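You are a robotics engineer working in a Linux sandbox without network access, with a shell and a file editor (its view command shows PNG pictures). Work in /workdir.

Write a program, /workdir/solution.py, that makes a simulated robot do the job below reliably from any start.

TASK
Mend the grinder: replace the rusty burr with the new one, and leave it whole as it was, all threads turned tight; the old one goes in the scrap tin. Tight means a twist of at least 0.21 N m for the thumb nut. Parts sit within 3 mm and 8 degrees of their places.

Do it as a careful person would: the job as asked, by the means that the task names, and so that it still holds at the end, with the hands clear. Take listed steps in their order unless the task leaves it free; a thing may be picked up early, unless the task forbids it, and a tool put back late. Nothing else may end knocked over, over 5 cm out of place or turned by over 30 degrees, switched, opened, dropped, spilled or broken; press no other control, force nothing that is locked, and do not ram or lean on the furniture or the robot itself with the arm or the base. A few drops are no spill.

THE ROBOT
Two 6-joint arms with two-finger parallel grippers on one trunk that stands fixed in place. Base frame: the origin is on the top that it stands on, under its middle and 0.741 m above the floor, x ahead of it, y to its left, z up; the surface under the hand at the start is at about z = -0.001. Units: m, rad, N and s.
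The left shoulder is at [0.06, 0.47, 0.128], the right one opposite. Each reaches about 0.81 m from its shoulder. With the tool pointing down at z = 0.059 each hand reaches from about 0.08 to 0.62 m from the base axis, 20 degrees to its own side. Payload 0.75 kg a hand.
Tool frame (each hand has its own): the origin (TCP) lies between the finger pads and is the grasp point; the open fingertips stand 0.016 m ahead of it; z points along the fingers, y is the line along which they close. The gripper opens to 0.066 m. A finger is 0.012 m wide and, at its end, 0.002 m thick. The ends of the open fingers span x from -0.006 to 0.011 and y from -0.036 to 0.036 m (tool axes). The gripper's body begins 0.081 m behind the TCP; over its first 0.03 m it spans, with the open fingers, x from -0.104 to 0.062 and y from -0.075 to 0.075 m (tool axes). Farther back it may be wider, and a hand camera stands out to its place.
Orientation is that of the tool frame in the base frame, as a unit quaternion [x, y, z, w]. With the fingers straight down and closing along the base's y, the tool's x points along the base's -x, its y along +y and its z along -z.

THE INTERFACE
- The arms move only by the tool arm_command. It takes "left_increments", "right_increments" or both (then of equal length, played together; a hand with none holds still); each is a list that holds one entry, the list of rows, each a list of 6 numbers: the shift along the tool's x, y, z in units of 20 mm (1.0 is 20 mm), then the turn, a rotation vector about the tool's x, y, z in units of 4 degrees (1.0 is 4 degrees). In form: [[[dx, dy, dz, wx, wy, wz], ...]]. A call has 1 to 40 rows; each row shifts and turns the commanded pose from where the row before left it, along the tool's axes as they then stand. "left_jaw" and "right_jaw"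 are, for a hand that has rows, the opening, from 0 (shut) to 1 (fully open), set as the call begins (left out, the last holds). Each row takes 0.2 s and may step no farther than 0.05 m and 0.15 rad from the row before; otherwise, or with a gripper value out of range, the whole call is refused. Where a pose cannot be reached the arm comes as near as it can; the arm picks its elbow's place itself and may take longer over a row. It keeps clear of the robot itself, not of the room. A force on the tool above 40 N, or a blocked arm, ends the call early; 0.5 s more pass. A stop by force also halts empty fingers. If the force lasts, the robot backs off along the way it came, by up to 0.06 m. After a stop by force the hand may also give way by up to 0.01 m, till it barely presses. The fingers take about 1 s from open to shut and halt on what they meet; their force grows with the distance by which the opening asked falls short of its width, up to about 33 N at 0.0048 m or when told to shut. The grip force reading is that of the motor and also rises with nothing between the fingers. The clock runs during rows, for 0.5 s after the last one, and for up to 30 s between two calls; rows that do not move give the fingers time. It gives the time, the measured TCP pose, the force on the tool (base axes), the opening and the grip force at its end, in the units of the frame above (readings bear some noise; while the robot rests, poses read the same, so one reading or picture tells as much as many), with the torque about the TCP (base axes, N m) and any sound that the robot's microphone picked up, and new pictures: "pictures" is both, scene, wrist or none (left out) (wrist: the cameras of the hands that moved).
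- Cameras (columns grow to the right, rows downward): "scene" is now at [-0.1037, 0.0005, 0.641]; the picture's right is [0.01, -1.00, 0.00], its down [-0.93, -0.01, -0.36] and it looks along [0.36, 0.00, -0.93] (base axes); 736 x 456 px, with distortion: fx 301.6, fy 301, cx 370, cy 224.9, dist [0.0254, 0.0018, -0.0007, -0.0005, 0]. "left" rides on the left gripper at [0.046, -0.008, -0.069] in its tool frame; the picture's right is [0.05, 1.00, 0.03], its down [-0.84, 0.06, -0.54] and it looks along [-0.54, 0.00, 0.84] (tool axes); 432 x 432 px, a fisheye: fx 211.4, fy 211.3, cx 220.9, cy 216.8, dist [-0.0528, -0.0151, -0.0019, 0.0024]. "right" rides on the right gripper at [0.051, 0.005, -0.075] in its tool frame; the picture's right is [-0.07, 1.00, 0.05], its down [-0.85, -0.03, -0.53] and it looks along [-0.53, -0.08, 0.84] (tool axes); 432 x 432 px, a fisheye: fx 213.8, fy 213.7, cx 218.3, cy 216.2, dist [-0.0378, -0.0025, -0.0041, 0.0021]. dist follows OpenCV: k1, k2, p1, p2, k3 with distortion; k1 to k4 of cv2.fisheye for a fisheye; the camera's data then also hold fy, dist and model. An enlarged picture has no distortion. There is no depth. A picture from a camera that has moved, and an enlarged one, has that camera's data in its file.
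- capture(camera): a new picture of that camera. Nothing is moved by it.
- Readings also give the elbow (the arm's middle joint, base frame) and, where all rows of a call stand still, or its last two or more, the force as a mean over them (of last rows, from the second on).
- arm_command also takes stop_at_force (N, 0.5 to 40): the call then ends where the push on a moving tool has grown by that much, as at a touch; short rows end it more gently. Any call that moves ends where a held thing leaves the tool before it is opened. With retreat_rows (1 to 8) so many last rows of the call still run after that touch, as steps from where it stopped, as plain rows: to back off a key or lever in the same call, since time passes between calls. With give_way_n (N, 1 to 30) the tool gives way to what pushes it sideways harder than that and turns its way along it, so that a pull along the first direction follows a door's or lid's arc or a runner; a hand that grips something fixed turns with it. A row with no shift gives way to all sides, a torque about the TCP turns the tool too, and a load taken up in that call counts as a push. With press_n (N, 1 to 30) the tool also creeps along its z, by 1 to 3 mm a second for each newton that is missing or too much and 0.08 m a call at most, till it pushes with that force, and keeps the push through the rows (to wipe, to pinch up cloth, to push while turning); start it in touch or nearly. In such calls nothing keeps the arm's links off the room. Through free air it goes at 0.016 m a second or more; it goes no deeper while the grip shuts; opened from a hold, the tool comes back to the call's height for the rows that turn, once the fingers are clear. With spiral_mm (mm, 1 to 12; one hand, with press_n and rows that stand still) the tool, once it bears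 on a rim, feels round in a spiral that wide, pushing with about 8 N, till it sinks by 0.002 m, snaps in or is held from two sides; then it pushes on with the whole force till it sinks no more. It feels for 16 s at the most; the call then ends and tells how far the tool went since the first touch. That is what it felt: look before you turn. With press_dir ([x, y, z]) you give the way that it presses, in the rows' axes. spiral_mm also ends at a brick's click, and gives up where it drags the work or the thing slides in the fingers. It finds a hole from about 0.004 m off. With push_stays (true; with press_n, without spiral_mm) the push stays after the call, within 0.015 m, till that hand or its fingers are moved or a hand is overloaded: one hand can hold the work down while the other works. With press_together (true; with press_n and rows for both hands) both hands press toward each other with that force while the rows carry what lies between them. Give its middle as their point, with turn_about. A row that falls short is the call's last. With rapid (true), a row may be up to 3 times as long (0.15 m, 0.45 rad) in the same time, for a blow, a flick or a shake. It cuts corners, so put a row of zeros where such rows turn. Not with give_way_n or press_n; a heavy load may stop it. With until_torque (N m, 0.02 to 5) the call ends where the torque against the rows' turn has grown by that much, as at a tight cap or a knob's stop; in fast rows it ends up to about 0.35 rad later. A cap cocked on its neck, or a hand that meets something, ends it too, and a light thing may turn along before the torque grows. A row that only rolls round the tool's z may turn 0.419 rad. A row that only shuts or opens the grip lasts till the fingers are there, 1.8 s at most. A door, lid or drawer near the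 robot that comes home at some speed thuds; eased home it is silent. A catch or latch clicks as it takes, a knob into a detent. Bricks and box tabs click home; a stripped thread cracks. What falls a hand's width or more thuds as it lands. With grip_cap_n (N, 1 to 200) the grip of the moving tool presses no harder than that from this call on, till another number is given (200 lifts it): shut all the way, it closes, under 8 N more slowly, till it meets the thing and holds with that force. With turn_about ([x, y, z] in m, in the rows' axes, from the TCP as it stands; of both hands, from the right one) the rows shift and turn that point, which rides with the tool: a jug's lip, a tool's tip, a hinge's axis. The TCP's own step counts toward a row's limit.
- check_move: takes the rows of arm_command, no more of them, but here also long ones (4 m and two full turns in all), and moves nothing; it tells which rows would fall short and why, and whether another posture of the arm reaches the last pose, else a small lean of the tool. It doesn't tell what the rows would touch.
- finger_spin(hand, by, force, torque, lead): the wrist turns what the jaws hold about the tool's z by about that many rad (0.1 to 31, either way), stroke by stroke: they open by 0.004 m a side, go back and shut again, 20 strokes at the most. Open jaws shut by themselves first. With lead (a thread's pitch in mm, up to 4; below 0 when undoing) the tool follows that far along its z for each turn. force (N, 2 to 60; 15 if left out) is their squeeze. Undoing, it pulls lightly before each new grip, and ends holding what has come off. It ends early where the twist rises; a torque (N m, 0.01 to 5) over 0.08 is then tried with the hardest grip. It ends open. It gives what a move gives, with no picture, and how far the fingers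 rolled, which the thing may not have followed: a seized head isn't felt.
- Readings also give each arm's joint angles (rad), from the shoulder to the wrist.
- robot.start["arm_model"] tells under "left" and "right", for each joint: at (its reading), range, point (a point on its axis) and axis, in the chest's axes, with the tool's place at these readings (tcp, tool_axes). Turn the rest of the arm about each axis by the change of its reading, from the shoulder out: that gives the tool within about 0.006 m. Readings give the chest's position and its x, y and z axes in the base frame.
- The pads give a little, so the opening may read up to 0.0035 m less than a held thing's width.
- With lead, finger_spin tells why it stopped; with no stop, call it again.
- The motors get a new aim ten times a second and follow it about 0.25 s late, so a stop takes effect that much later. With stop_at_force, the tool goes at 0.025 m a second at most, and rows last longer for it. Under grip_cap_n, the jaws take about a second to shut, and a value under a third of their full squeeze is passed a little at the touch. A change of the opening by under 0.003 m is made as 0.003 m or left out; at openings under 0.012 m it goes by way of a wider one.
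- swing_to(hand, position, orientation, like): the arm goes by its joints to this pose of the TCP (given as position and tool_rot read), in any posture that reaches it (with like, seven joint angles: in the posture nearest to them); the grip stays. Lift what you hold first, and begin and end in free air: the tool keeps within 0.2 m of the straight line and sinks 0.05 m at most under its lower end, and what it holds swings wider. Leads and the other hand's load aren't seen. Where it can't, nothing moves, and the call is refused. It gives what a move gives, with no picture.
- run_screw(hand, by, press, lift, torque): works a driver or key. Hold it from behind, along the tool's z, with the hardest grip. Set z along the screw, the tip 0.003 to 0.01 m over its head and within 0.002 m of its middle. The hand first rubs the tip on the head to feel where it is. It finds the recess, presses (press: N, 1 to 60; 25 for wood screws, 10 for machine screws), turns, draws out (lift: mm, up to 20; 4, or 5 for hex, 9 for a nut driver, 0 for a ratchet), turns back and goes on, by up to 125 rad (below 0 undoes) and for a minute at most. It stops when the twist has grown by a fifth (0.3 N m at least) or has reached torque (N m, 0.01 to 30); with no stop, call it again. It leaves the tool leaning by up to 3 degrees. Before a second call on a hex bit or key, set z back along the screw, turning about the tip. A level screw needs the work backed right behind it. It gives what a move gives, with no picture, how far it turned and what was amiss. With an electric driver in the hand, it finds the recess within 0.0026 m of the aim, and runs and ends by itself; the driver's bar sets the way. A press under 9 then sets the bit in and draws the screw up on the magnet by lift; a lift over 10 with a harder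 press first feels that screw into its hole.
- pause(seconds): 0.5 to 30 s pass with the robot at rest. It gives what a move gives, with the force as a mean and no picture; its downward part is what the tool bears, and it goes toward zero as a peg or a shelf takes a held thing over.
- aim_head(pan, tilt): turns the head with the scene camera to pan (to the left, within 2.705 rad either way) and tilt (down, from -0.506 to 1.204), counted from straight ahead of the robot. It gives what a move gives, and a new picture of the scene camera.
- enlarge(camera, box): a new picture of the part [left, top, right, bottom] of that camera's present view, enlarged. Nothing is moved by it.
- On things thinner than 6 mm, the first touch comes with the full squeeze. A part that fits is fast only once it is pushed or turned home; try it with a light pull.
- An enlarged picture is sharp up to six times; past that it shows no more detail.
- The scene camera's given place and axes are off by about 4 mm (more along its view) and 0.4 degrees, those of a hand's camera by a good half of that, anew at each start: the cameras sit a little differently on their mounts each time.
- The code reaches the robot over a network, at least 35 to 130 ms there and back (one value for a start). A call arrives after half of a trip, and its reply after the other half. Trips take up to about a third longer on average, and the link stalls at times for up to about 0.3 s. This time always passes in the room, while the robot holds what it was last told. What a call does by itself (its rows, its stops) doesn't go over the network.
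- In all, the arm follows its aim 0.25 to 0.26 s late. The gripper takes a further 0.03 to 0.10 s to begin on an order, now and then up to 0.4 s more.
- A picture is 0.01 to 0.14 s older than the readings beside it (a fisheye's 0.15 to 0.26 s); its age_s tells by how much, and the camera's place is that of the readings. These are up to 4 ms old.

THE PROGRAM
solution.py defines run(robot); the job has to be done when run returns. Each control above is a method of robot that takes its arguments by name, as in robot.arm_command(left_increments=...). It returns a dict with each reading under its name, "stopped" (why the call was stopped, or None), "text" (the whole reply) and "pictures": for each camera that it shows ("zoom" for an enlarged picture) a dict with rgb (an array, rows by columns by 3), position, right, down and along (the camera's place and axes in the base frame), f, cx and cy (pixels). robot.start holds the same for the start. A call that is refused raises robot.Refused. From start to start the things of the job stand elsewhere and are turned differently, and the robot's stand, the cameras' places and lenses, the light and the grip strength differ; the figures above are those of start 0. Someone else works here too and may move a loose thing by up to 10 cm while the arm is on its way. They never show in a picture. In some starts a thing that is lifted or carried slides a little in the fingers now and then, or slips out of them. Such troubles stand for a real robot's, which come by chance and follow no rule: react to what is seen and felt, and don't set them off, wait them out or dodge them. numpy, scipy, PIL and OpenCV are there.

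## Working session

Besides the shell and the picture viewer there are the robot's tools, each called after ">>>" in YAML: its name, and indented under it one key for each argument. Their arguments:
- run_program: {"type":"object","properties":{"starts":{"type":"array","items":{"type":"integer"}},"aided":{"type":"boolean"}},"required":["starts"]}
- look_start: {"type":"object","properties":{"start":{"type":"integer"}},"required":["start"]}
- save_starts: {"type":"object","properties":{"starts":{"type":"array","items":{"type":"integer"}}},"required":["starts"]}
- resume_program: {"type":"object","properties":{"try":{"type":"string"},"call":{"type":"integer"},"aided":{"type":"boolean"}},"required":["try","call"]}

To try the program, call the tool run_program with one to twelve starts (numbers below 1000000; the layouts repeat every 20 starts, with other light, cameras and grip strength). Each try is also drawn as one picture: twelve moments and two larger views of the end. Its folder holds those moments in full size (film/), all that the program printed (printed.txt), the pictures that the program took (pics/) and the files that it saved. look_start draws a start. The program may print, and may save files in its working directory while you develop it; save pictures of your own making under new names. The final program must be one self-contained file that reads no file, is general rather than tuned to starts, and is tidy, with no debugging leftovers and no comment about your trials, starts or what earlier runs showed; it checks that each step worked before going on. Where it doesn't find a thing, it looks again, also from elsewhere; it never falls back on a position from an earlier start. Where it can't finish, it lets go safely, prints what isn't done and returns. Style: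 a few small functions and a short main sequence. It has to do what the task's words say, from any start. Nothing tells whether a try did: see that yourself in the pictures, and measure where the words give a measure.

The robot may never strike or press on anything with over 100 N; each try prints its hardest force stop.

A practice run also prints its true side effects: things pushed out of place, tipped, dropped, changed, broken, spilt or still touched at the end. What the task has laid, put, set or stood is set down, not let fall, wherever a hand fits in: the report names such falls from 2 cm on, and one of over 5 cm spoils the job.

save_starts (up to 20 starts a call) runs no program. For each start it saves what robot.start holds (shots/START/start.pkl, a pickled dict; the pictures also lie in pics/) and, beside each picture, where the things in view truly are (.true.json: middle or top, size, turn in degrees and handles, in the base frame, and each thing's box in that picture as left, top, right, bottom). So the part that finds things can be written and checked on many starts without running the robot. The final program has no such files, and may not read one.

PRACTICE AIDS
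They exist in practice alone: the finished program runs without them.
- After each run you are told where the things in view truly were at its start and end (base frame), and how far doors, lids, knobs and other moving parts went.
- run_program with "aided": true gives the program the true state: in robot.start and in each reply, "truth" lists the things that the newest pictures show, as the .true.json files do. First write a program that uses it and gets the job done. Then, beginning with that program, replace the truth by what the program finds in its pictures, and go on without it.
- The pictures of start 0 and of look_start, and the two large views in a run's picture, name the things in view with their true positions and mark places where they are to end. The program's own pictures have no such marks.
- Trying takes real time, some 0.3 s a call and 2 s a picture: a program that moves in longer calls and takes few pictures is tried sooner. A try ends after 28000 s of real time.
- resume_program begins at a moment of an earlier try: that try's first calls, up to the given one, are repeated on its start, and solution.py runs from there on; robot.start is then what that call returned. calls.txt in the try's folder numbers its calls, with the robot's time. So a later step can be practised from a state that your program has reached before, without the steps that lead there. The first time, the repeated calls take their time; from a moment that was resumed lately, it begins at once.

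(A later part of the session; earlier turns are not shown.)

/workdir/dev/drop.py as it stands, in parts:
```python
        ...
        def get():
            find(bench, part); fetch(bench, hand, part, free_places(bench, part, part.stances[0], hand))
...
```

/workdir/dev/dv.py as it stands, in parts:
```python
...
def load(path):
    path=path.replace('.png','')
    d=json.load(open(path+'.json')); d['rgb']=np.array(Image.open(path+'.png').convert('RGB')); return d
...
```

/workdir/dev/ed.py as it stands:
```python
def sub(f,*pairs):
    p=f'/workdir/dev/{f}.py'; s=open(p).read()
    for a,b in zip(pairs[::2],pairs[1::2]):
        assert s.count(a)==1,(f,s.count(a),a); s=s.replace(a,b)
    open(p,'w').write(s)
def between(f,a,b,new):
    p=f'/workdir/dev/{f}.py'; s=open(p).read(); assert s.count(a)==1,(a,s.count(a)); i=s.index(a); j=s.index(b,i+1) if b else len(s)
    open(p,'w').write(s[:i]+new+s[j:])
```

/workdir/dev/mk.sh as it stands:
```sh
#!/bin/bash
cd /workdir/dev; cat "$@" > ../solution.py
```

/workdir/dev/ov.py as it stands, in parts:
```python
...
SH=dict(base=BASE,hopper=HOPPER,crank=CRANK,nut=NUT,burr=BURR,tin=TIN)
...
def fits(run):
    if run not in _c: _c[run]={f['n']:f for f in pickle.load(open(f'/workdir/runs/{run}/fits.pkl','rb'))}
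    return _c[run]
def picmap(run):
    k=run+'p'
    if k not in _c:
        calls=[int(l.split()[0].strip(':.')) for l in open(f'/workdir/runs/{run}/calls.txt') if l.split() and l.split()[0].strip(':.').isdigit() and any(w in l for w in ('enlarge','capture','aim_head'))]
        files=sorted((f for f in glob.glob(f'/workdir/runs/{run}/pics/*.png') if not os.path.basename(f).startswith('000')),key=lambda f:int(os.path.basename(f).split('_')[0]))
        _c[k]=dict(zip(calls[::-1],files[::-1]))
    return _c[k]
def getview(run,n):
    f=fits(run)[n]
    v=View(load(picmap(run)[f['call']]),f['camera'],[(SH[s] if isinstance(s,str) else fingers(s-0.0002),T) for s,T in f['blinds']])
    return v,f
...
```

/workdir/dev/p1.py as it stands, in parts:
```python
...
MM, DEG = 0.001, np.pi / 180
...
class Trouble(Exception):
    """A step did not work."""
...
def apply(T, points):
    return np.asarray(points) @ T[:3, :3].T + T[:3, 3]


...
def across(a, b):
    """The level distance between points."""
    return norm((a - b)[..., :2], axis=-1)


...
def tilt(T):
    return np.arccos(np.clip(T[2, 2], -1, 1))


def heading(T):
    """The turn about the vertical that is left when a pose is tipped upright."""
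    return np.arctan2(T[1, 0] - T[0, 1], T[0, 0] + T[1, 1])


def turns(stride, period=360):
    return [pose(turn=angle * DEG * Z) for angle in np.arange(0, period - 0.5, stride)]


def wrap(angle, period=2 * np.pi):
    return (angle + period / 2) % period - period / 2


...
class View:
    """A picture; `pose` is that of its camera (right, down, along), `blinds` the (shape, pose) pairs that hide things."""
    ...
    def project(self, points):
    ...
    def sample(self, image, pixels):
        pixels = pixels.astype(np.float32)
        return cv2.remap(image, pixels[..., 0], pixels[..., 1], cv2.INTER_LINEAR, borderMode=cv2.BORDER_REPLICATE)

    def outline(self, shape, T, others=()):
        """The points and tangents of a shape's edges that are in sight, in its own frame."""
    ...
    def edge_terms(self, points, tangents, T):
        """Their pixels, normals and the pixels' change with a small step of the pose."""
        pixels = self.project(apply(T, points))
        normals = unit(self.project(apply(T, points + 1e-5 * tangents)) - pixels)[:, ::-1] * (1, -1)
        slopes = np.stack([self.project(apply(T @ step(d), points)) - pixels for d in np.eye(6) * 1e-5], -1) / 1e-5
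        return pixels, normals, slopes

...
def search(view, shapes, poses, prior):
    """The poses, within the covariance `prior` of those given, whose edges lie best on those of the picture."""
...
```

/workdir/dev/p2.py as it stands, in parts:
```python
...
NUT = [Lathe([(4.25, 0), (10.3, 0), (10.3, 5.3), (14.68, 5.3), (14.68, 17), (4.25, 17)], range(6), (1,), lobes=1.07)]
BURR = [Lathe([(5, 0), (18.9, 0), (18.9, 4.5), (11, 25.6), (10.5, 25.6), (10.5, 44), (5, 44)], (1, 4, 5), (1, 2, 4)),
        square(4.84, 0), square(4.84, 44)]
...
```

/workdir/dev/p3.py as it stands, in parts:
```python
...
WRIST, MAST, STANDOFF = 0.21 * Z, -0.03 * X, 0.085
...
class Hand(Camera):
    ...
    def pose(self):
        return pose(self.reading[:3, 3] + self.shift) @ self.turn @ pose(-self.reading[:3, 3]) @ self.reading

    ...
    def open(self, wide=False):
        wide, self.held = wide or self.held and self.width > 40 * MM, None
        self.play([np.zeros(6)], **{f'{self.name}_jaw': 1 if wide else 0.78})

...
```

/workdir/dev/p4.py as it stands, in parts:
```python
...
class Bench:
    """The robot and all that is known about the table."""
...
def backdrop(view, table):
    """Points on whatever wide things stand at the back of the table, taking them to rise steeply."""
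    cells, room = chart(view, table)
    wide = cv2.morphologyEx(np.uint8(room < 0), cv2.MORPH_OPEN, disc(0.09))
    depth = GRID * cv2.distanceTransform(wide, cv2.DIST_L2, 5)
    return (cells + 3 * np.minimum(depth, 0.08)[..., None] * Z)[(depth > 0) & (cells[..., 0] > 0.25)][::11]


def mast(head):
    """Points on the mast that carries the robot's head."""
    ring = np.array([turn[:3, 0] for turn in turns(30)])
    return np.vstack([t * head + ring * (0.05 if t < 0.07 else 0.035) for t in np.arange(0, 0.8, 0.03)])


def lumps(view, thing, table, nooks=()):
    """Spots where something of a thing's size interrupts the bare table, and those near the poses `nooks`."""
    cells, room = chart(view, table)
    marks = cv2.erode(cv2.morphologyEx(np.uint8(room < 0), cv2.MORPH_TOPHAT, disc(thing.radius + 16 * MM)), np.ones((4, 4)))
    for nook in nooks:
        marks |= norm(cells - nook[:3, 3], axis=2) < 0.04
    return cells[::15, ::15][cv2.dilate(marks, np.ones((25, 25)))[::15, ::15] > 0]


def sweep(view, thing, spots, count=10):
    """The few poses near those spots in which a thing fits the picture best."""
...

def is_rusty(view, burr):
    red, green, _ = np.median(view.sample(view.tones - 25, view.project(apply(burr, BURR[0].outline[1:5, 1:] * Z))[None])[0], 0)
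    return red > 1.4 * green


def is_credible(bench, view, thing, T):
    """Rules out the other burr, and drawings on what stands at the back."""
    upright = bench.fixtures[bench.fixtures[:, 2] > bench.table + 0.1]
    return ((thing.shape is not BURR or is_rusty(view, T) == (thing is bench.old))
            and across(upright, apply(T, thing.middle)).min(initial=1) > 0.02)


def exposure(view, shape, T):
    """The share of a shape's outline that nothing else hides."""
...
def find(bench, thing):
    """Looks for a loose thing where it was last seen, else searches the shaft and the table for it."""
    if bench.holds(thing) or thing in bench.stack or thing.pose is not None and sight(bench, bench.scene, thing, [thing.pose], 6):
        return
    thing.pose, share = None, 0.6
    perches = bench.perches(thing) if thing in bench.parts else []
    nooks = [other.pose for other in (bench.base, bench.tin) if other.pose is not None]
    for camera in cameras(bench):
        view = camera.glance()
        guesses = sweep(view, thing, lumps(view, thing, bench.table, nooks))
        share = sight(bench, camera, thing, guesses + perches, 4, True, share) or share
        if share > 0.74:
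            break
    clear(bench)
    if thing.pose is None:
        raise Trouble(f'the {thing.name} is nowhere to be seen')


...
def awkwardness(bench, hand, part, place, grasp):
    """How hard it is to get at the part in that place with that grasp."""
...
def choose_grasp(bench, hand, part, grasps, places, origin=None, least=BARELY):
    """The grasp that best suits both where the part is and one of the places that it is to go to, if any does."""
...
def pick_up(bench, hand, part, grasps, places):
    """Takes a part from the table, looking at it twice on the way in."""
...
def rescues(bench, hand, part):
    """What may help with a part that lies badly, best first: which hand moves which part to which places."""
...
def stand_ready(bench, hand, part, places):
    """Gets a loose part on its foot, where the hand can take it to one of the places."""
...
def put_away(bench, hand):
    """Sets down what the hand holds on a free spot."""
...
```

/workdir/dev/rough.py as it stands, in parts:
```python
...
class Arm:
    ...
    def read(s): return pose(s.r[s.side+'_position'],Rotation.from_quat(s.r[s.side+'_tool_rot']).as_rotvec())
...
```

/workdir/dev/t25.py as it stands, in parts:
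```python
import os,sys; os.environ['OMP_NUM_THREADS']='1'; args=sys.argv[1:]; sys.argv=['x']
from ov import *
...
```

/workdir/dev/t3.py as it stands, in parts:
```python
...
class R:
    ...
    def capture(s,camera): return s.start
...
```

View /workdir/dev/v1.png

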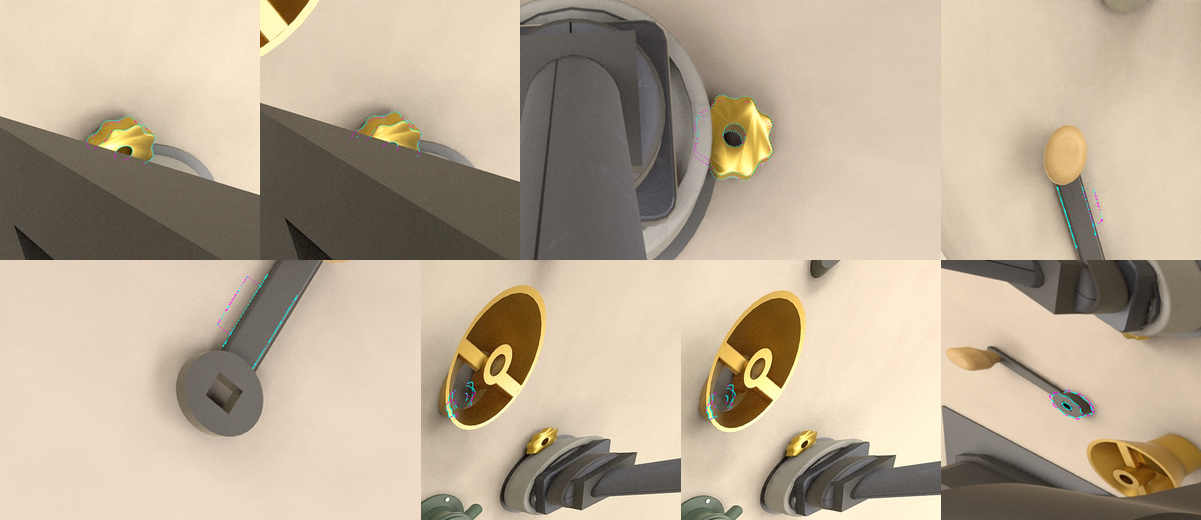

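```bash
cd /workdir/dev && cat drop.py | head -30; cat > t27.py <<'EOF'
import os,sys; os.environ['OMP_NUM_THREADS']='1'; args=sys.argv[1:]; sys.argv=['x']
from ov import *
import collections
res=collections.defaultdict(list); col=[]
def tone(v,T):
    ring=np.array([t[:3,0] for t in turns(30)])*8*MM+11*MM*Z
    return np.median(v.sample(v.tones-25,v.project(apply(T,ring))[None])[0],0)
for run in sorted(os.listdir('/workdir/runs')):
    if not run.startswith(tuple(args)) or not os.path.exists(f'/workdir/runs/{run}/fits.pkl'): continue
    F=fits(run); best={}
    for n,f in F.items():
        if f['who'].startswith('sight') and f['shares'][0]>0.66 and f['shares'][0]>best.get(f['call'],(0,0))[0]: best[f['call']]=(f['shares'][0],n)
    for c,(s,n) in best.items():
        try: v,f=getview(run,n)
        except Exception as e: continue
        sh=SH[f['names'][0]]; T=f['poses'][0]
        _,nr,_=v.edge_terms(*v.outline(sh,T),T); v.blinds=[]; b=len(v.outline(sh,T)[0]); lam=np.linalg.eigvalsh(nr.T@nr)[0]/b
        if run!='034_start10': res[f['names'][0],'S' if f['camera'][2,3]>0.55 else 'H'].append((round(float(lam),2),round(float(s),2),run[:3]+run[9:],c))
        if sh is NUT and lam>0.15:
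            r,g,bl=tone(v,T); col.append((round(float(g/max(bl,1)),2),run[:3]+run[9:],c))
for k in sorted(res):
    r=res[k]; print(k,len(r),'lam',sorted(r)[:4], np.median([x[0] for x in r]))
print(len(col),sorted(col)[:24])
EOF
timeout 550 python3 t27.py 031 032 033 034
```

```text
def run(robot):
    import os
    bench = Bench(robot); rng = np.random.default_rng(int.from_bytes(os.urandom(4), 'big')); attempt(bench, survey)
    def tries(job, n=3):
        for _ in range(n):
            try:
                clear(bench); job(); return True
            except bench.troubles as t: print(str(t)[:70], end='; ')
        return False
    for part in (bench.nut, bench.nut, bench.crank, bench.hopper, bench.new, bench.old):
        hand = bench.left if part is bench.old else bench.right
        def get():
            find(bench, part); fetch(bench, hand, part, free_places(bench, part, part.stances[0], hand))
        def drop():
            hand.park(); place = choose_place(bench, hand, part, hand.grasp, free_places(bench, part, part.stances[0], hand))[0]
            T = raised(place, rng.uniform(0.05, 0.1)) @ hand.grasp
            for _ in range(200):
                G = T @ pose(turn=unit(rng.normal(size=3) * (1, 0.5, 0)) * 0.95)
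                if hand.strain(G) < BARELY and apply(G, KNUCKLES)[:, 2].min() > bench.table + 0.05 and (G[:3, 2] - T[:3, 2]) @ (T - bench.base.pose)[:3, 3] > 0 and G[0, 2] < 0.2 and across(apply(G, WRIST), 0 * X) > 0.2: break
            else: G = raised(T, 0.1)
            hand.travel(G, bench.clear_height); hand.open(); part.pose = None; _say('DROP', part.name, f'c{_CALL[0]}')
        def ready():
            if hand.held: put_away(bench, hand)
            find(bench, part); print(f't{tilt(part.pose)/DEG:.0f}', end=' '); stand_ready(bench, hand, part, bench.seats(part))
        print(f'\n{part.name}:', end=' ')
        if not tries(get): continue
        if not tries(drop, 1): let_go(bench); continue
        print(f'c{_CALL[0]}', end=' '); print('OK' if tries(ready) else 'FAIL', end='')
('burr', 'H') 173 lam [(0.12, 0.67, '03418', 517), (0.25, 0.83, '03418', 540), (0.26, 0.93, '03245', 340), (0.27, 0.9, '03345', 333)] 0.4
('burr', 'S') 129 lam [(0.13, 0.71, '03272', 323), (0.15, 0.69, '03418', 496), (0.15, 0.7, '03418', 504), (0.17, 0.73, '03396', 549)] 0.41
('crank', 'H') 142 lam [(0.3, 0.93, '034103', 470), (0.3, 0.95, '03310', 519), (0.3, 0.95, '034103', 172), (0.31, 0.89, '034101', 467)] 0.34
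('crank', 'S') 96 lam [(0.32, 0.89, '03195', 467), (0.32, 0.9, '03195', 297), (0.35, 0.86, '03282', 490), (0.36, 0.85, '03282', 316)] 0.41
('hopper', 'H') 149 lam [(0.28, 0.66, '03394', 893), (0.28, 0.71, '03394', 816), (0.35, 0.91, '03245', 531), (0.38, 0.98, '03345', 435)] 0.43
('hopper', 'S') 100 lam [(0.41, 0.96, '03310', 335), (0.41, 0.97, '03310', 431), (0.42, 0.96, '03255', 199), (0.42, 0.96, '034100', 209)] 0.44
('nut', 'H') 158 lam [(0.0, 1.0, '03310', 1208), (0.09, 0.8, '03310', 754), (0.12, 0.75, '03310', 759), (0.12, 0.82, '03310', 803)] 0.48
('nut', 'S') 109 lam [(0.05, 0.72, '03310', 746), (0.14, 0.78, '03310', 807), (0.43, 0.89, '03187', 525), (0.43, 0.92, '03187', 293)] 0.47
('tin', 'H') 46 lam [(0.23, 0.83, '03357', 478), (0.23, 0.83, '03397', 455), (0.24, 0.81, '03255', 297), (0.25, 0.84, '03195', 264)] 0.335
('tin', 'S') 156 lam [(0.26, 0.68, '03240', 230), (0.26, 0.69, '03240', 231), (0.27, 0.77, '03397', 416), (0.28, 0.73, '03357', 442)] 0.41
279 [(1.2, '03410', 995), (1.21, '03410', 1001), (1.22, '03410', 985), (1.23, '03410', 965), (1.25, '03410', 987), (1.29, '03410', 1021), (1.39, '03410', 963), (1.43, '03410', 419), (1.91, '03410', 1023), (2.0, '03410', 1029), (2.01, '03396', 818), (2.03, '03410', 1956), (2.15, '03396', 822), (2.18, '03396', 358), (2.42, '03255', 573), (2.46, '03190', 627), (2.46, '03396', 545), (2.47, '03255', 109), (2.49, '03190', 106), (2.5, '03190', 623), (2.5, '03396', 813), (2.53, '034106', 782), (2.54, '034106', 778), (2.55, '034106', 339)]
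```

```bash
cd /workdir/dev && cat > t28.py <<'EOF'
import os,sys; os.environ['OMP_NUM_THREADS']='1'; args=sys.argv[1:]; sys.argv=['x']
from ov import *
import collections
res=collections.defaultdict(list)
ring=np.array([t[:3,0] for t in turns(30)])*8*MM+11*MM*Z
def tone(v,T,p): return np.median(v.sample(v.tones-25,v.project(apply(T,p))[None])[0],0)
for run in sorted(os.listdir('/workdir/runs')):
    if not run.startswith(tuple(args)) or not os.path.exists(f'/workdir/runs/{run}/fits.pkl') or run.endswith('start10'): continue
    F=fits(run); best={}
    for n,f in F.items():
        if f['who'].startswith('sight') and f['names'][0] in('burr','nut') and f['shares'][0]>0.68 and f['shares'][0]>best.get(f['call'],(0,0))[0]: best[f['call']]=(f['shares'][0],n)
    for c,(s,n) in best.items():
        try: v,f=getview(run,n)
        except Exception as e: continue
        T=f['poses'][0]; r,g,b=tone(v,T,ring); tag=run[:3]+run[9:]
        if f['names'][0]=='nut':
            res['nut G/B'].append((round(float(g/max(b,1)),2),tag,c)); r,g,b=tone(v,T,ring*(3.5,3.5,0)); res['table G/B'].append((round(float(g/max(b,1)),2),tag,c))
        else:
            k='old' if T[1,3]>0.05 else 'new'; res[k+' ring R/G'].append((round(float(r/g),2),tag,c))
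            r,g,b=tone(v,T,BURR[0].outline[1:5,1:]*Z); res[k+' axis R/G'].append((round(float(r/g),2),tag,c))
for k in sorted(res):
    r=sorted(res[k]); print(k,len(r),r[:3],r[len(r)//2][0],r[-3:])
EOF
timeout 550 python3 t28.py 027 028 029 030 031 032 033 034
```

```text
new axis R/G 318 [(0.95, '02854', 316), (0.95, '03187', 311), (0.96, '034101', 315)] 1.08 [(1.51, '03214', 279), (1.51, '034100', 307), (1.6, '03190', 364)]
new ring R/G 318 [(0.95, '02854', 332), (0.97, '02854', 316), (0.97, '02854', 335)] 1.08 [(1.34, '03397', 490), (1.53, '034100', 307), (1.57, '03214', 279)]
nut G/B 506 [(2.01, '03396', 818), (2.15, '03396', 822), (2.18, '03396', 358)] 3.93 [(16.79, '02746', 834), (23.74, '02746', 362), (44.86, '02746', 843)]
old axis R/G 221 [(1.51, '03187', 287), (1.52, '02854', 710), (1.55, '034101', 675)] 1.79 [(2.3, '03397', 1082), (2.32, '03218', 498), (2.36, '03418', 487)]
old ring R/G 221 [(1.48, '02854', 710), (1.51, '034101', 675), (1.52, '03187', 287)] 1.78 [(2.23, '03418', 487), (2.25, '03218', 498), (2.36, '03397', 1082)]
table G/B 506 [(1.02, '03079', 552), (1.04, '03079', 106), (1.04, '03079', 556)] 1.24 [(11.26, '02740', 98), (11.88, '02745', 152), (12.25, '02740', 131)]
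```

```bash
cd /workdir/dev && mkdir -p old34 && cp p?.py old34/ && cat > e.py <<'EOF'
from ed import sub
sub('p1',
'''def wrap(angle, period=2 * np.pi):
''','''def circle(radius):
    return np.array([turn[:3, 0] * radius for turn in turns(30)])


def wrap(angle, period=2 * np.pi):
''')
sub('p4',
'''    ring = np.array([turn[:3, 0] for turn in turns(30)])
    return np.vstack([t * head + ring * (0.05 if t < 0.07 else 0.035) for t in np.arange(0, 0.8, 0.03)])
''','''    return np.vstack([t * head + circle(0.04 if t < 0.07 else 0.035) for t in np.arange(0, 0.8, 0.03)])
''',
'''def is_rusty(view, burr):
    red, green, _ = np.median(view.sample(view.tones - 25, view.project(apply(burr, BURR[0].outline[1:5, 1:] * Z))[None])[0], 0)
    return red > 1.4 * green


def is_credible(bench, view, thing, T):
    """Rules out the other burr, and drawings on what stands at the back."""
    upright = bench.fixtures[bench.fixtures[:, 2] > bench.table + 0.1]
    return ((thing.shape is not BURR or is_rusty(view, T) == (thing is bench.old))
            and across(upright, apply(T, thing.middle)).min(initial=1) > 0.02)
''','''def is_credible(bench, view, thing, T):
    """Rules out what has the wrong colour, and drawings on what stands at the back."""
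    pixels = view.project(apply(T, circle(8 * MM) + 11 * MM * Z))
    red, green, blue = np.median(view.sample(view.tones - 25, pixels[None])[0], 0)
    colours = {bench.old: red > 1.4 * green, bench.new: red < 1.4 * green, bench.nut: green > 1.6 * blue}
    upright = bench.fixtures[bench.fixtures[:, 2] > bench.table + 0.1]
    return colours.get(thing, True) and across(upright, apply(T, thing.middle)).min(initial=1) > 0.02
''',
'''    nooks = [other.pose for other in (bench.base, bench.tin) if other.pose is not None]
''','''    nooks = [MAST, *(other.centre for other in (bench.base, bench.tin) if other.pose is not None)]
''',
'''and those near the poses `nooks`."""''','''and those near the points `nooks`."""''',
'''        marks |= norm(cells - nook[:3, 3], axis=2) < 0.04
''','''        marks |= across(cells, nook) < 0.05
''')
EOF
python3 e.py; cat > t29.py <<'EOF'
import os,sys; os.environ['OMP_NUM_THREADS']='1'; sys.argv=['x']
from ov import *
run='034_start10'; F=fits(run)
class R:
    start=pickle.load(open(glob.glob('/workdir/shots/10/start.pkl')[0],'rb')); Refused=KeyError
    def aim_head(s,**k): m=picmap(run); return dict(pictures=dict(scene=load(m[[k for k in sorted(m) if 'scene' in m[k]][2]])))
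b=Bench(R()); f=[f for f in F.values() if 'face_grinder' in f['who']][0]; b.base.pose=f['guesses'][0]
print(b.base.centre-b.base.pose[:3,3])
sv=b.scene.lens; b.fixtures=np.vstack([backdrop(sv,b.table),mast(sv.pose[:3,3])])
b.nut.pose=F[11082]['poses'][0]
c=[awkwardness(b,b.right,b.nut,b.nut.pose,g) for g in b.nut.rescues]
for i in np.argsort(c)[:5]:
    T=b.nut.pose@b.nut.rescues[i]; print(round(c[i],2),T[:3,2],T[:3,1])
print(min(awkwardness(b,b.right,b.nut,b.nut.pose,g) for g in b.nut.grasps))
m=picmap(run); k=[k for k in sorted(m) if 'scene' in m[k] and k>82][0]; v=View(load(m[k]))
sp=lumps(v,b.nut,b.table,[MAST,b.base.centre]); print(len(sp),[np.round(T[:2,3]*100).tolist() for T in sweep(v,b.nut,sp)])
EOF
python3 t29.py
```

```text
[-0.0044  0.0001  0.0884]
3.27 [-0.064  -0.6892  0.7217] [-0.9956  0.0938  0.0012]
3.56 [-0.074  -0.7931  0.6045] [-0.9956  0.0938  0.0012]
102.63 [0.0032 0.0207 0.9998] [-0.9956  0.0938  0.0012]
102.72 [-0.0115 -0.1353  0.9907] [-0.9956  0.0938  0.0012]
102.77 [0.0178 0.1761 0.9842] [-0.9956  0.0938  0.0012]
102.42415863373834
30 [[26.0, -5.0], [26.0, -4.0], [16.0, -29.0], [-0.0, -6.0], [-0.0, -6.0], [15.0, -27.0], [16.0, -28.0], [26.0, -0.0], [26.0, -0.0], [13.0, -1.0]]
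```

```bash
cd /workdir/dev && python3 lg.py 034_start10 79 88 '^c' | cut -c1-150; cat > res.py <<'EOF'


_run2 = run
def run(robot):
    robot.start.update(robot.pause(seconds=0.5))
    robot.start['pictures'] = {n: robot.capture(camera=n)['pictures'][n] for n in ('left', 'right')}
    _run2(robot)
EOF
./mk.sh p1.py p2.py p3.py p4.py log.py res.py; python3 lg.py 034_start103 536 552 'FIT|TROUBLE' | awk '{print $1,$2,$3,$4,$5}' | sort -k2,2 -k5,5nr | awk '!s[$2]++'; python3 - <<'EOF'
import sys; sys.argv=['x']
from ov import *
for run,name in (('034_start103','nut'),('034_start105','crank')):
  F=fits(run); best={}
  for n,f in F.items():
    if f['who'].startswith('sight') and f['names']==[name] and f['shares'][0]>best.get(f['call'],(0,0))[0]: best[f['call']]=(f['shares'][0],n)
  for c,(s,n) in best.items():
    f=F[n]
    if s>0.62 or 'again' in f['who']: print(c,f['who'][6:],'S' if f['camera'][2,3]>0.55 else 'H',round(s,2),np.round(f['poses'][0][:3,3]*1000),round(tilt(f['poses'][0])/DEG))
EOF
```

```text
c79 t124 r move<lift (374.2,-44.8,179.4|h98.7 t-0.1,-11.3) H(0.8,-0.1,186.7|h-166.3 t-0.1,-11.3) F[-10 -12  -5] M-0.03 w51.2
c80 t125 r move<lift (373.8,-45.2,187.3|h98.7 t-0.1,-11.3) H(1.2,-0.4,194.6|h-166.3 t-0.1,-11.3) F[-10 -12  -6] M0.02 w51.2
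c81 t128 r move<go (374.6,-44.2,188.0|h8.6 t0.0,-11.7) H(0.2,0.3,195.3|h103.5 t0.0,-11.7) F[-2 -4 -1] M0.01 w51.2
c82 t129 r rest<look<locate (374.7,-43.9,188.0|h8.6 t0.0,-11.8) H(-0.1,0.4,195.3|h103.5 t0.0,-11.8) F[-1  0  1] M0.00 w51.2
c84 t130 r move<lower (374.2,-42.6,186.3|h8.5 t0.2,-11.8) H(-1.4,-0.2,193.5|h103.4 t0.2,-11.8) F[3 5 5] M-0.06 w51.2
c85 t131 r move<lower (373.6,-43.7,181.3|h8.1 t-0.1,-11.6) H(-0.3,-0.7,188.5|h103.0 t-0.1,-11.6) F[-2 -4 -1] M0.06 w51.2
c86 t132 r move<lower (374.3,-44.2,174.5|h8.3 t-0.3,-11.6) H(0.2,0.1,181.7|h103.2 t-0.3,-11.6) F[6 9 3] M-0.08 w51.2
c87 t133 r move<settle (374.6,-43.7,171.9|h8.4 t-0.4,-11.6) H(-0.3,0.3,179.1|h103.3 t-0.4,-11.6) F[6 8 4] M-0.09 w51.2
c88 t134 r close<grip_nut (375.0,-43.9,172.0|h8.6 t-0.5,-11.8) H(-0.2,0.7,179.2|h103.5 t-0.5,-11.8) F[2 3 1] M0.07 w28.1
FIT286 c537 locate<confirm base 0.86(-0.2,-1.1,0.2|h0.1
FIT287 c540 sight<find<mount nut 0.79(0.1,0.2,-0.3|h-0.1
FIT288 c545 sight<look_again<pick_up nut 0.82(-2.6,1.3,-0.2|h-1.5
FIT292 c549 sight<look_again<pick_up nut 0.05(-19.4,-3.3,22.5|h-8.1
119 look_again<set_down H 0.78 [ 304. -325.   -3.] 1
299 find<prepare S 0.8 [ 300. -327.   -3.] 2
540 find<mount S 0.79 [ 300. -327.   -4.] 2
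545 look_again<pick_up H 0.82 [ 303. -326.   -4.] 1
549 look_again<pick_up H 0.05 [ 309. -308.   19.] 1
553 find<mount S 0.85 [ 337. -276.   -3.] 2
558 look_again<pick_up H 0.82 [ 339. -277.   -5.] 2
561 look_again<pick_up H 0.81 [ 340. -278.   -4.] 1
176 look_again<set_down H 0.91 [ -93. -197.   -6.] 1
300 find<prepare S 0.83 [ -82. -199.   -7.] 0
477 find<mount S 0.84 [ -82. -200.   -7.] 1
482 look_again<pick_up H 0.91 [ -94. -196.   -6.] 1
486 look_again<pick_up H 0.35 [ -94. -196.   -5.] 0
492 find<mount S 0.78 [ -16. -237.   -6.] 0
493 find<mount S 0.79 [ -16. -237.   -6.] 0
530 look_again<pick_up H 0.92 [ -25. -234.   -5.] 1
534 look_again<pick_up H 0.95 [ -24. -234.   -5.] 2
```

```bash
cd /workdir/dev && grep -E '^c8[0-9] ' ../runs/034_start10/dev.log | cut -c1-130; sed -n 82,88p ../runs/034_start10/calls.txt | cut -c1-100
```

```text
c80 t158 r play<move<lift (174.6,-36.4,211.7|h-127.4 t0.2,-0.0) P(1.7,-0.2,199.9|h143.3 t-0.2,-0.4) F[ -3 -10  -6] M0.02 w27.9 
c82 t161 r play<open<note (149.5,-87.5,207.9|h-163.9 t0.4,-0.4) H(53.1,-24.3,208.9|h-73.2 t0.4,-0.4) F[-1 -3 -3] M0.02 w51.7 
c82 t160 r play<move<go (149.5,-87.5,207.9|h-163.9 t0.4,-0.4) H(53.1,-24.3,208.9|h-73.2 t0.4,-0.4) F[-1 -3 -3] M0.02 w51.7 stopped
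c83 t162 r play<move<go (149.2,-89.0,221.8|h-164.0 t0.7,-0.6) H(54.5,-24.6,222.7|h-73.3 t0.7,-0.6) F[-1 -6 -5] M0.00 w51.7 
c84 t168 r play<move<go (268.8,-469.3,306.7|h0.4 t1.3,0.3) H(433.4,99.6,307.6|h91.1 t1.3,0.3) F[-3  1 -7] M-0.01 w51.7 
82 161.2 s arm_command
83 162.2 s arm_command
84 167.9 s arm_command
85 168.0 s capture
86 172.2 s enlarge
87 173.0 s enlarge
88 173.9 s enlarge
```

>>> resume_program:
  try: "034_start10"
  call: 84

```text
start 10: the program ran to its end; ended at 1046 s after 475 calls; force stops 0; side effects: none; picture: runs/035_start10/film.png
truly, at the start (base frame, m): new burr middle [0.149, -0.279, 0.02], turned 21.0 degrees; brass hopper middle [0.172, -0.039, 0.112], turned -91.0 degrees; grinder handle middle [0.172, -0.074, 0.167], turned -91.0 degrees; thumb nut middle [0.172, -0.039, 0.174], turned -135.0 degrees; rusty burr middle [0.172, -0.039, 0.095], turned -91.0 degrees; scrap tin top [0.148, 0.155, 0.002], turned -90.0 degrees; leaflet middle [0.389, -0.281, 0.131], turned -95.0 degrees
truly, at the end (base frame, m): new burr middle [0.149, -0.279, 0.02], turned 21.0 degrees; brass hopper middle [0.078, -0.197, 0.037], turned -61.0 degrees; grinder handle middle [-0.056, -0.223, 0.016], turned -16.0 degrees; thumb nut middle [-0.001, -0.06, 0.007], turned -73.0 degrees; rusty burr middle [0.149, 0.149, 0.024], turned -80.0 degrees; scrap tin top [0.148, 0.155, 0.002], turned -90.0 degrees; leaflet middle [0.389, -0.281, 0.131], turned -95.0 degrees
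[c18] Trouble: the thumb nut is not on the shaft.
[c424] Trouble: no hand can get at the thumb nut.
[c430] Trouble: no hand can get at the thumb nut.
[c436] Trouble: no hand can get at the thumb nut.
[c442] Trouble: no hand can get at the thumb nut.
[c448] Trouble: no hand can get at the thumb nut.
[c454] Trouble: no hand can get at the thumb nut.
[c460] Trouble: no hand can get at the thumb nut.
[c466] Trouble: no hand can get at the thumb nut.
[c472] Trouble: no hand can get at the thumb nut.
Not done: stand the parts ready; put on the new burr; put on the hopper; put on the crank; put on the thumb nut; tighten the thumb nut; check that the rusty burr is still in the scrap tin.
real 1132s cpu 494s
```

```bash
cd /workdir/dev && cat > sg.py <<'EOF'
import sys; args=sys.argv[1:]; sys.argv=['x']
from ov import *
run,name=args[:2]; F=fits(run); best={}
for n,f in F.items():
    if f['who'].startswith('sight') and f['names']==[name] and f['shares'][0]>best.get(f['call'],(0,0))[0]: best[f['call']]=(f['shares'][0],n)
for c,(s,n) in best.items():
    f=F[n]
    if s>0.64 or 'again' in f['who']: print(c,n,f['who'][6:],'S' if f['camera'][2,3]>0.55 else 'H',round(s,2),np.round(f['poses'][0][:3,3]*1000),round(tilt(f['poses'][0])/DEG),round(heading(f['poses'][0])/DEG))
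EOF
python3 sg.py 035_start10 nut | head -24; python3 sg.py 035_start10 hopper;  python3 sg.py 035_start10 crank
```

```text
51 432 find<lay_aside H 0.67 [-10. -20.  14.] 90 29
57 512 find<lay_aside H 0.67 [ 19. -78.  11.] 90 -154
99 823 find<lay_aside H 0.73 [  7. -58.  -2.] 0 -5
101 858 find<lay_aside H 0.74 [  6. -57.  -3.] 1 40
328 1392 find<prepare S 0.71 [  2. -56.  -1.] 0 39
329 1421 find<prepare S 0.71 [  2. -56.  -1.] 0 -5
340 1543 find<prepare H 0.71 [ 21. -72.  -2.] 1 -7
342 1563 find<prepare H 0.67 [  97. -196.   13.] 180 121
344 1608 find<prepare H 0.69 [ 23. -66.  13.] 90 20
354 1709 find<prepare H 0.67 [  97. -196.   14.] 180 52
356 1749 find<prepare H 0.66 [ 18. -13.  -6.] 1 -2
375 1875 find<prepare H 0.68 [198. 141.  10.] 96 88
377 1891 find<prepare H 1.0 [495. 150.  14.] 93 -28
379 1919 find<prepare H 1.0 [495. 150.  14.] 93 -28
381 1943 find<prepare H 0.98 [295. -13.  14.] 92 106
385 1991 find<prepare H 0.97 [294. -13.  14.] 92 106
398 2055 find<prepare H 0.82 [ -40. -211.   12.] 90 -19
400 2080 find<prepare H 0.78 [ -41. -211.   12.] 90 5
402 2087 find<prepare H 0.77 [ 11. -59.  -4.] 0 -6
404 2111 find<prepare H 0.76 [ 11. -59.  -5.] 0 -5
408 2168 find<prepare H 0.81 [ -28. -215.   15.] 91 5
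412 2222 find<prepare H 0.82 [ -40. -211.   11.] 89 -175
414 2241 find<prepare H 0.77 [ 11. -59.  -5.] 0 -5
416 2261 find<prepare H 0.76 [ 11. -59.  -5.] 0 -5
253 1274 look_again<set_down H 0.96 [  79. -190.   -3.] 1 -60
320 1288 find<prepare S 0.98 [  80. -192.   -1.] 0 -62
425 2283 find<prepare S 0.98 [  80. -192.   -1.] 0 -62
431 2286 find<prepare S 0.97 [  80. -193.   -1.] 0 -62
437 2289 find<prepare S 0.98 [  80. -193.   -1.] 0 -62
443 2292 find<prepare S 0.98 [  80. -193.   -2.] 0 -62
449 2295 find<prepare S 0.98 [  80. -193.   -1.] 0 -62
455 2298 find<prepare S 0.98 [  80. -192.   -1.] 0 -62
461 2301 find<prepare S 0.98 [  80. -193.   -1.] 0 -62
467 2304 find<prepare S 0.98 [  80. -192.   -2.] 0 -62
194 1270 look_again<set_down H 0.96 [ -99. -204.   -5.] 2 -14
321 1289 find<prepare S 0.83 [ -86. -210.   -5.] 1 -16
426 2284 find<prepare S 0.85 [ -86. -210.   -4.] 1 -15
432 2287 find<prepare S 0.84 [ -86. -210.   -4.] 1 -15
438 2290 find<prepare S 0.84 [ -86. -210.   -4.] 1 -15
444 2293 find<prepare S 0.84 [ -86. -210.   -4.] 1 -15
450 2296 find<prepare S 0.84 [ -86. -210.   -4.] 1 -15
456 2299 find<prepare S 0.81 [ -86. -210.   -4.] 1 -15
462 2302 find<prepare S 0.84 [ -86. -210.   -4.] 1 -15
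468 2305 find<prepare S 0.84 [ -86. -210.   -4.] 1 -15
```

```bash
cd /workdir/dev && cat > e.py <<'EOF'
from ed import sub
sub('p4',
'''    """Gets a loose part on its foot, where the hand can take it to one of the places."""
    for _ in range(7):
        if tilt(part.pose) < 0.5 and choose_grasp(bench, hand, part, part.grasps, places) is not None:
            return
''','''    """Gets a loose part on its foot, where the hand can take it to one of the places; false if there is no way to."""
    let_go(bench)
    for _ in range(7):
        if tilt(part.pose) < 0.5 and choose_grasp(bench, hand, part, part.grasps, places) is not None:
            return True
''',
'''            break
    raise Trouble(f'no hand can get at the {part.name}')
''','''            break
    return False
''',
'''        stand_ready(bench, hand, part, places)
        pick_up(''','''        if not stand_ready(bench, hand, part, places):
            raise Trouble(f'no hand can get at the {part.name}')
        pick_up(''',
'''def let_go(bench):
    for hand in bench.hands:
        if hand.held:
            put_away(bench, hand)


''','',
'''def outlook(bench, hand, T):''','''def let_go(bench):
    for hand in bench.hands:
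        if hand.held:
            put_away(bench, hand)


def outlook(bench, hand, T):''',
'''"""Rights what has fallen over, while the bare grinder leaves most room for that."""''',
'''"""Rights what has fallen over and can be got at, while the bare grinder leaves most room for that."""''')
EOF
python3 e.py; ./mk.sh p1.py p2.py p3.py p4.py log.py res.py
```

```text
(no output)
```

>>> resume_program:
  try: "034_start10"
  call: 84

```text
start 10: the program ran to its end; ended at 2524 s after 1331 calls; force stops 0; side effects: none; picture: runs/036_start10/film.png
truly, at the start (base frame, m): new burr middle [0.149, -0.279, 0.02], turned 21.0 degrees; brass hopper middle [0.172, -0.039, 0.112], turned -91.0 degrees; grinder handle middle [0.172, -0.074, 0.167], turned -91.0 degrees; thumb nut middle [0.172, -0.039, 0.174], turned -135.0 degrees; rusty burr middle [0.172, -0.039, 0.095], turned -91.0 degrees; scrap tin top [0.148, 0.155, 0.002], turned -90.0 degrees; leaflet middle [0.389, -0.281, 0.131], turned -95.0 degrees
truly, at the end (base frame, m): new burr middle [0.172, -0.039, 0.095], turned -2.0 degrees; brass hopper middle [0.173, -0.039, 0.112], turned -92.0 degrees; grinder handle middle [0.171, -0.073, 0.169], turned -93.0 degrees; thumb nut middle [0.172, -0.039, 0.172], turned -20.0 degrees; rusty burr middle [0.149, 0.152, 0.024], turned -79.0 degrees; scrap tin top [0.148, 0.155, 0.002], turned -90.0 degrees; leaflet middle [0.389, -0.281, 0.131], turned -95.0 degrees
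[c18] Trouble: the thumb nut is not on the shaft.
[c756] Trouble: the right arm does not get through.
[c811] Trouble: the right arm does not get through.
[c868] Trouble: the right arm does not get through.
[c926] Trouble: the right arm does not get through.
[c983] Trouble: the right arm does not get through.
[c1109] Trouble: the right arm does not get down.
The grinder is mended.
real 2738s cpu 999s
```

```bash
cd /workdir/dev && grep -E '^c(74[6-9]|75[0-6]) ' ../runs/036_start10/dev.log | sed -E 's/ [HP]\([^)]*\)//; s/play<//' | cut -c1-150; echo; grep -E '^c(103[4-9]|104[0-9]|105[05]|110[89]) ' ../runs/036_start10/dev.log | sed -E 's/ [HP]\([^)]*\)//; s/play<//' | cut -c1-150
```

```text
c747 t1435 r open<pick_up (273.3,-468.9,309.9|h0.3 t0.8,0.0) F[4 0 2] M-0.08 w51.9 
c748 t1441 r move<go (41.7,-104.6,205.7|h-50.2 t-0.2,26.0) F[ 1 -7 -3] M0.06 w51.9 
c749 t1444 r move<go (39.4,-92.5,87.2|h-50.2 t0.9,28.1) F[0 1 4] M0.07 w51.9 
c750 t1445 r move<go (39.4,-99.9,77.8|h-50.2 t0.6,27.4) F[0 4 2] M0.11 w51.9 
c751 t1446 r rest<look<sight (39.4,-99.8,77.7|h-50.3 t0.7,27.4) F[-1  4  2] M0.10 w51.9 
c753 t1454 r move<go (27.3,-90.6,81.0|h-49.7 t-0.6,26.7) F[ 0 -6 -1] M-0.06 w51.9 
c754 t1456 r move<go (15.3,-75.1,49.1|h-49.1 t-0.4,26.5) F[ 0 -6  1] M0.09 w51.9 
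c755 t1456 r move<go (15.4,-74.6,48.2|h-49.2 t-0.4,26.5) F[ 2 -6  1] M0.10 w51.9 
c756 t1457 r move<go (15.3,-74.7,48.1|h-49.2 t-0.4,26.5) F[-1 -7  0] M0.05 w51.9 

c1035 t2089 r move<go (25.5,-90.3,79.9|h-49.4 t0.9,26.6) F[ 0 -7  0] M-0.02 w51.9 
c1036 t2090 r move<go (22.7,-86.6,84.9|h-48.9 t0.7,26.9) F[ 0 -6 -1] M-0.03 w51.9 
c1037 t2092 r move<go (11.4,-71.5,49.1|h-49.0 t0.4,26.7) F[ 0 -6  2] M0.10 w51.9 
c1038 t2093 r rest<look<sight (11.4,-71.5,49.1|h-49.0 t0.4,26.7) F[ 0 -6  2] M0.11 w51.9 
c1040 t2094 r move<lower (11.4,-71.5,49.1|h-49.0 t0.4,26.7) F[ 0 -6  1] M0.10 w51.9 
c1041 t2094 r move<lower (11.4,-71.5,49.1|h-49.0 t0.4,26.7) F[ 1 -7  2] M0.08 w51.9 
c1042 t2095 r move<lower (11.4,-71.5,49.1|h-49.0 t0.4,26.7) F[ 0 -6  0] M0.09 w51.9 
c1043 t2096 r move<lower (11.4,-71.5,49.1|h-49.0 t0.4,26.7) F[ 0 -7  2] M0.11 w51.9 
c1044 t2097 r move<lower (11.4,-71.5,49.1|h-49.0 t0.4,26.7) F[ 1 -6  1] M0.12 w51.9 
c1045 t2098 r move<lower (11.4,-71.5,49.1|h-49.0 t0.4,26.7) F[ 1 -5  1] M0.06 w51.9 
c1046 t2098 r move<lower (11.4,-71.5,49.1|h-49.0 t0.4,26.7) F[ 0 -5  1] M0.12 w51.9 
c1047 t2099 r move<lower (11.4,-71.5,49.1|h-49.0 t0.4,26.7) F[ 0 -6  2] M0.14 w51.9 
c1048 t2100 r move<lower (11.4,-71.5,49.1|h-49.0 t0.4,26.7) F[ 0 -7  2] M0.14 w51.9 
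c1049 t2101 r move<lower (11.4,-71.5,49.1|h-49.0 t0.4,26.7) F[ 0 -6  2] M0.06 w51.9 
c1050 t2102 r move<lower (11.4,-71.5,49.1|h-49.0 t0.4,26.7) F[ 1 -6  2] M0.13 w51.9 
c1055 t2106 r move<lower (11.4,-71.5,49.1|h-49.0 t0.4,26.7) F[ 2 -6  1] M0.12 w51.9 
c1108 t2149 r move<lower (11.3,-71.4,48.9|h-49.0 t0.4,26.7) F[ 0 -6  2] M0.13 w51.9 
c1109 t2150 r move<lower (11.3,-71.4,48.9|h-49.0 t0.4,26.7) F[-1 -7  1] M0.07 w51.9 
```

```bash
cd /workdir/dev && mkdir -p old36 && cp p?.py old36/ && cat p1.py p2.py p3.py p4.py > /tmp/final.py && python3 - <<'EOF'
import ast,re,collections
src=open('/tmp/final.py').read(); tree=ast.parse(src)
loads=collections.Counter(n.id for n in ast.walk(tree) if isinstance(n,ast.Name) and isinstance(n.ctx,ast.Load))
attrs=collections.Counter(n.attr for n in ast.walk(tree) if isinstance(n,ast.Attribute) and isinstance(n.ctx,ast.Load))
for n in ast.walk(tree):
    if isinstance(n,(ast.FunctionDef,ast.ClassDef)) and not loads[n.name] and not attrs[n.name] and not n.name.startswith('__'): print('unused def',n.name)
    if isinstance(n,ast.Name) and isinstance(n.ctx,ast.Store) and not loads[n.id] and n.id!='_': print('unused name',n.id,n.lineno)
    if isinstance(n,ast.Attribute) and isinstance(n.ctx,ast.Store) and not attrs[n.attr]: print('unused attr',n.attr)
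    if isinstance(n,ast.FunctionDef):
        used={m.id for m in ast.walk(n) if isinstance(m,ast.Name) and isinstance(m.ctx,ast.Load)}
        for a in n.args.args:
            if a.arg not in used and a.arg!='self': print('unused arg',n.name,a.arg)
        for m in ast.walk(n):
            if isinstance(m,ast.Name) and isinstance(m.ctx,ast.Store) and m.id not in used and m.id!='_': print('unused local',n.name,m.id)
        if n.end_lineno-n.lineno>19: print('long',n.name,n.end_lineno-n.lineno)
print(max(map(len,src.splitlines())),len(src.splitlines()), [l.strip() for l in src.splitlines() if re.search(r'\b(open\(.+\)|print|pickle|trial|earlier|debug)',l) and 'def ' not in l][:8])
EOF
./mk.sh p1.py p2.py p3.py p4.py log.py
```

```text
unused def run
unused arg edges eye
130 1346 ['hand.open(wide=part is bench.hopper and tilt(part.pose) > 0.5)', "print(f'Trouble: {trouble}.')", 'print(f\'Not done: {"; ".join(left_over)}.\' if left_over else \'The grinder is mended.\')']
```

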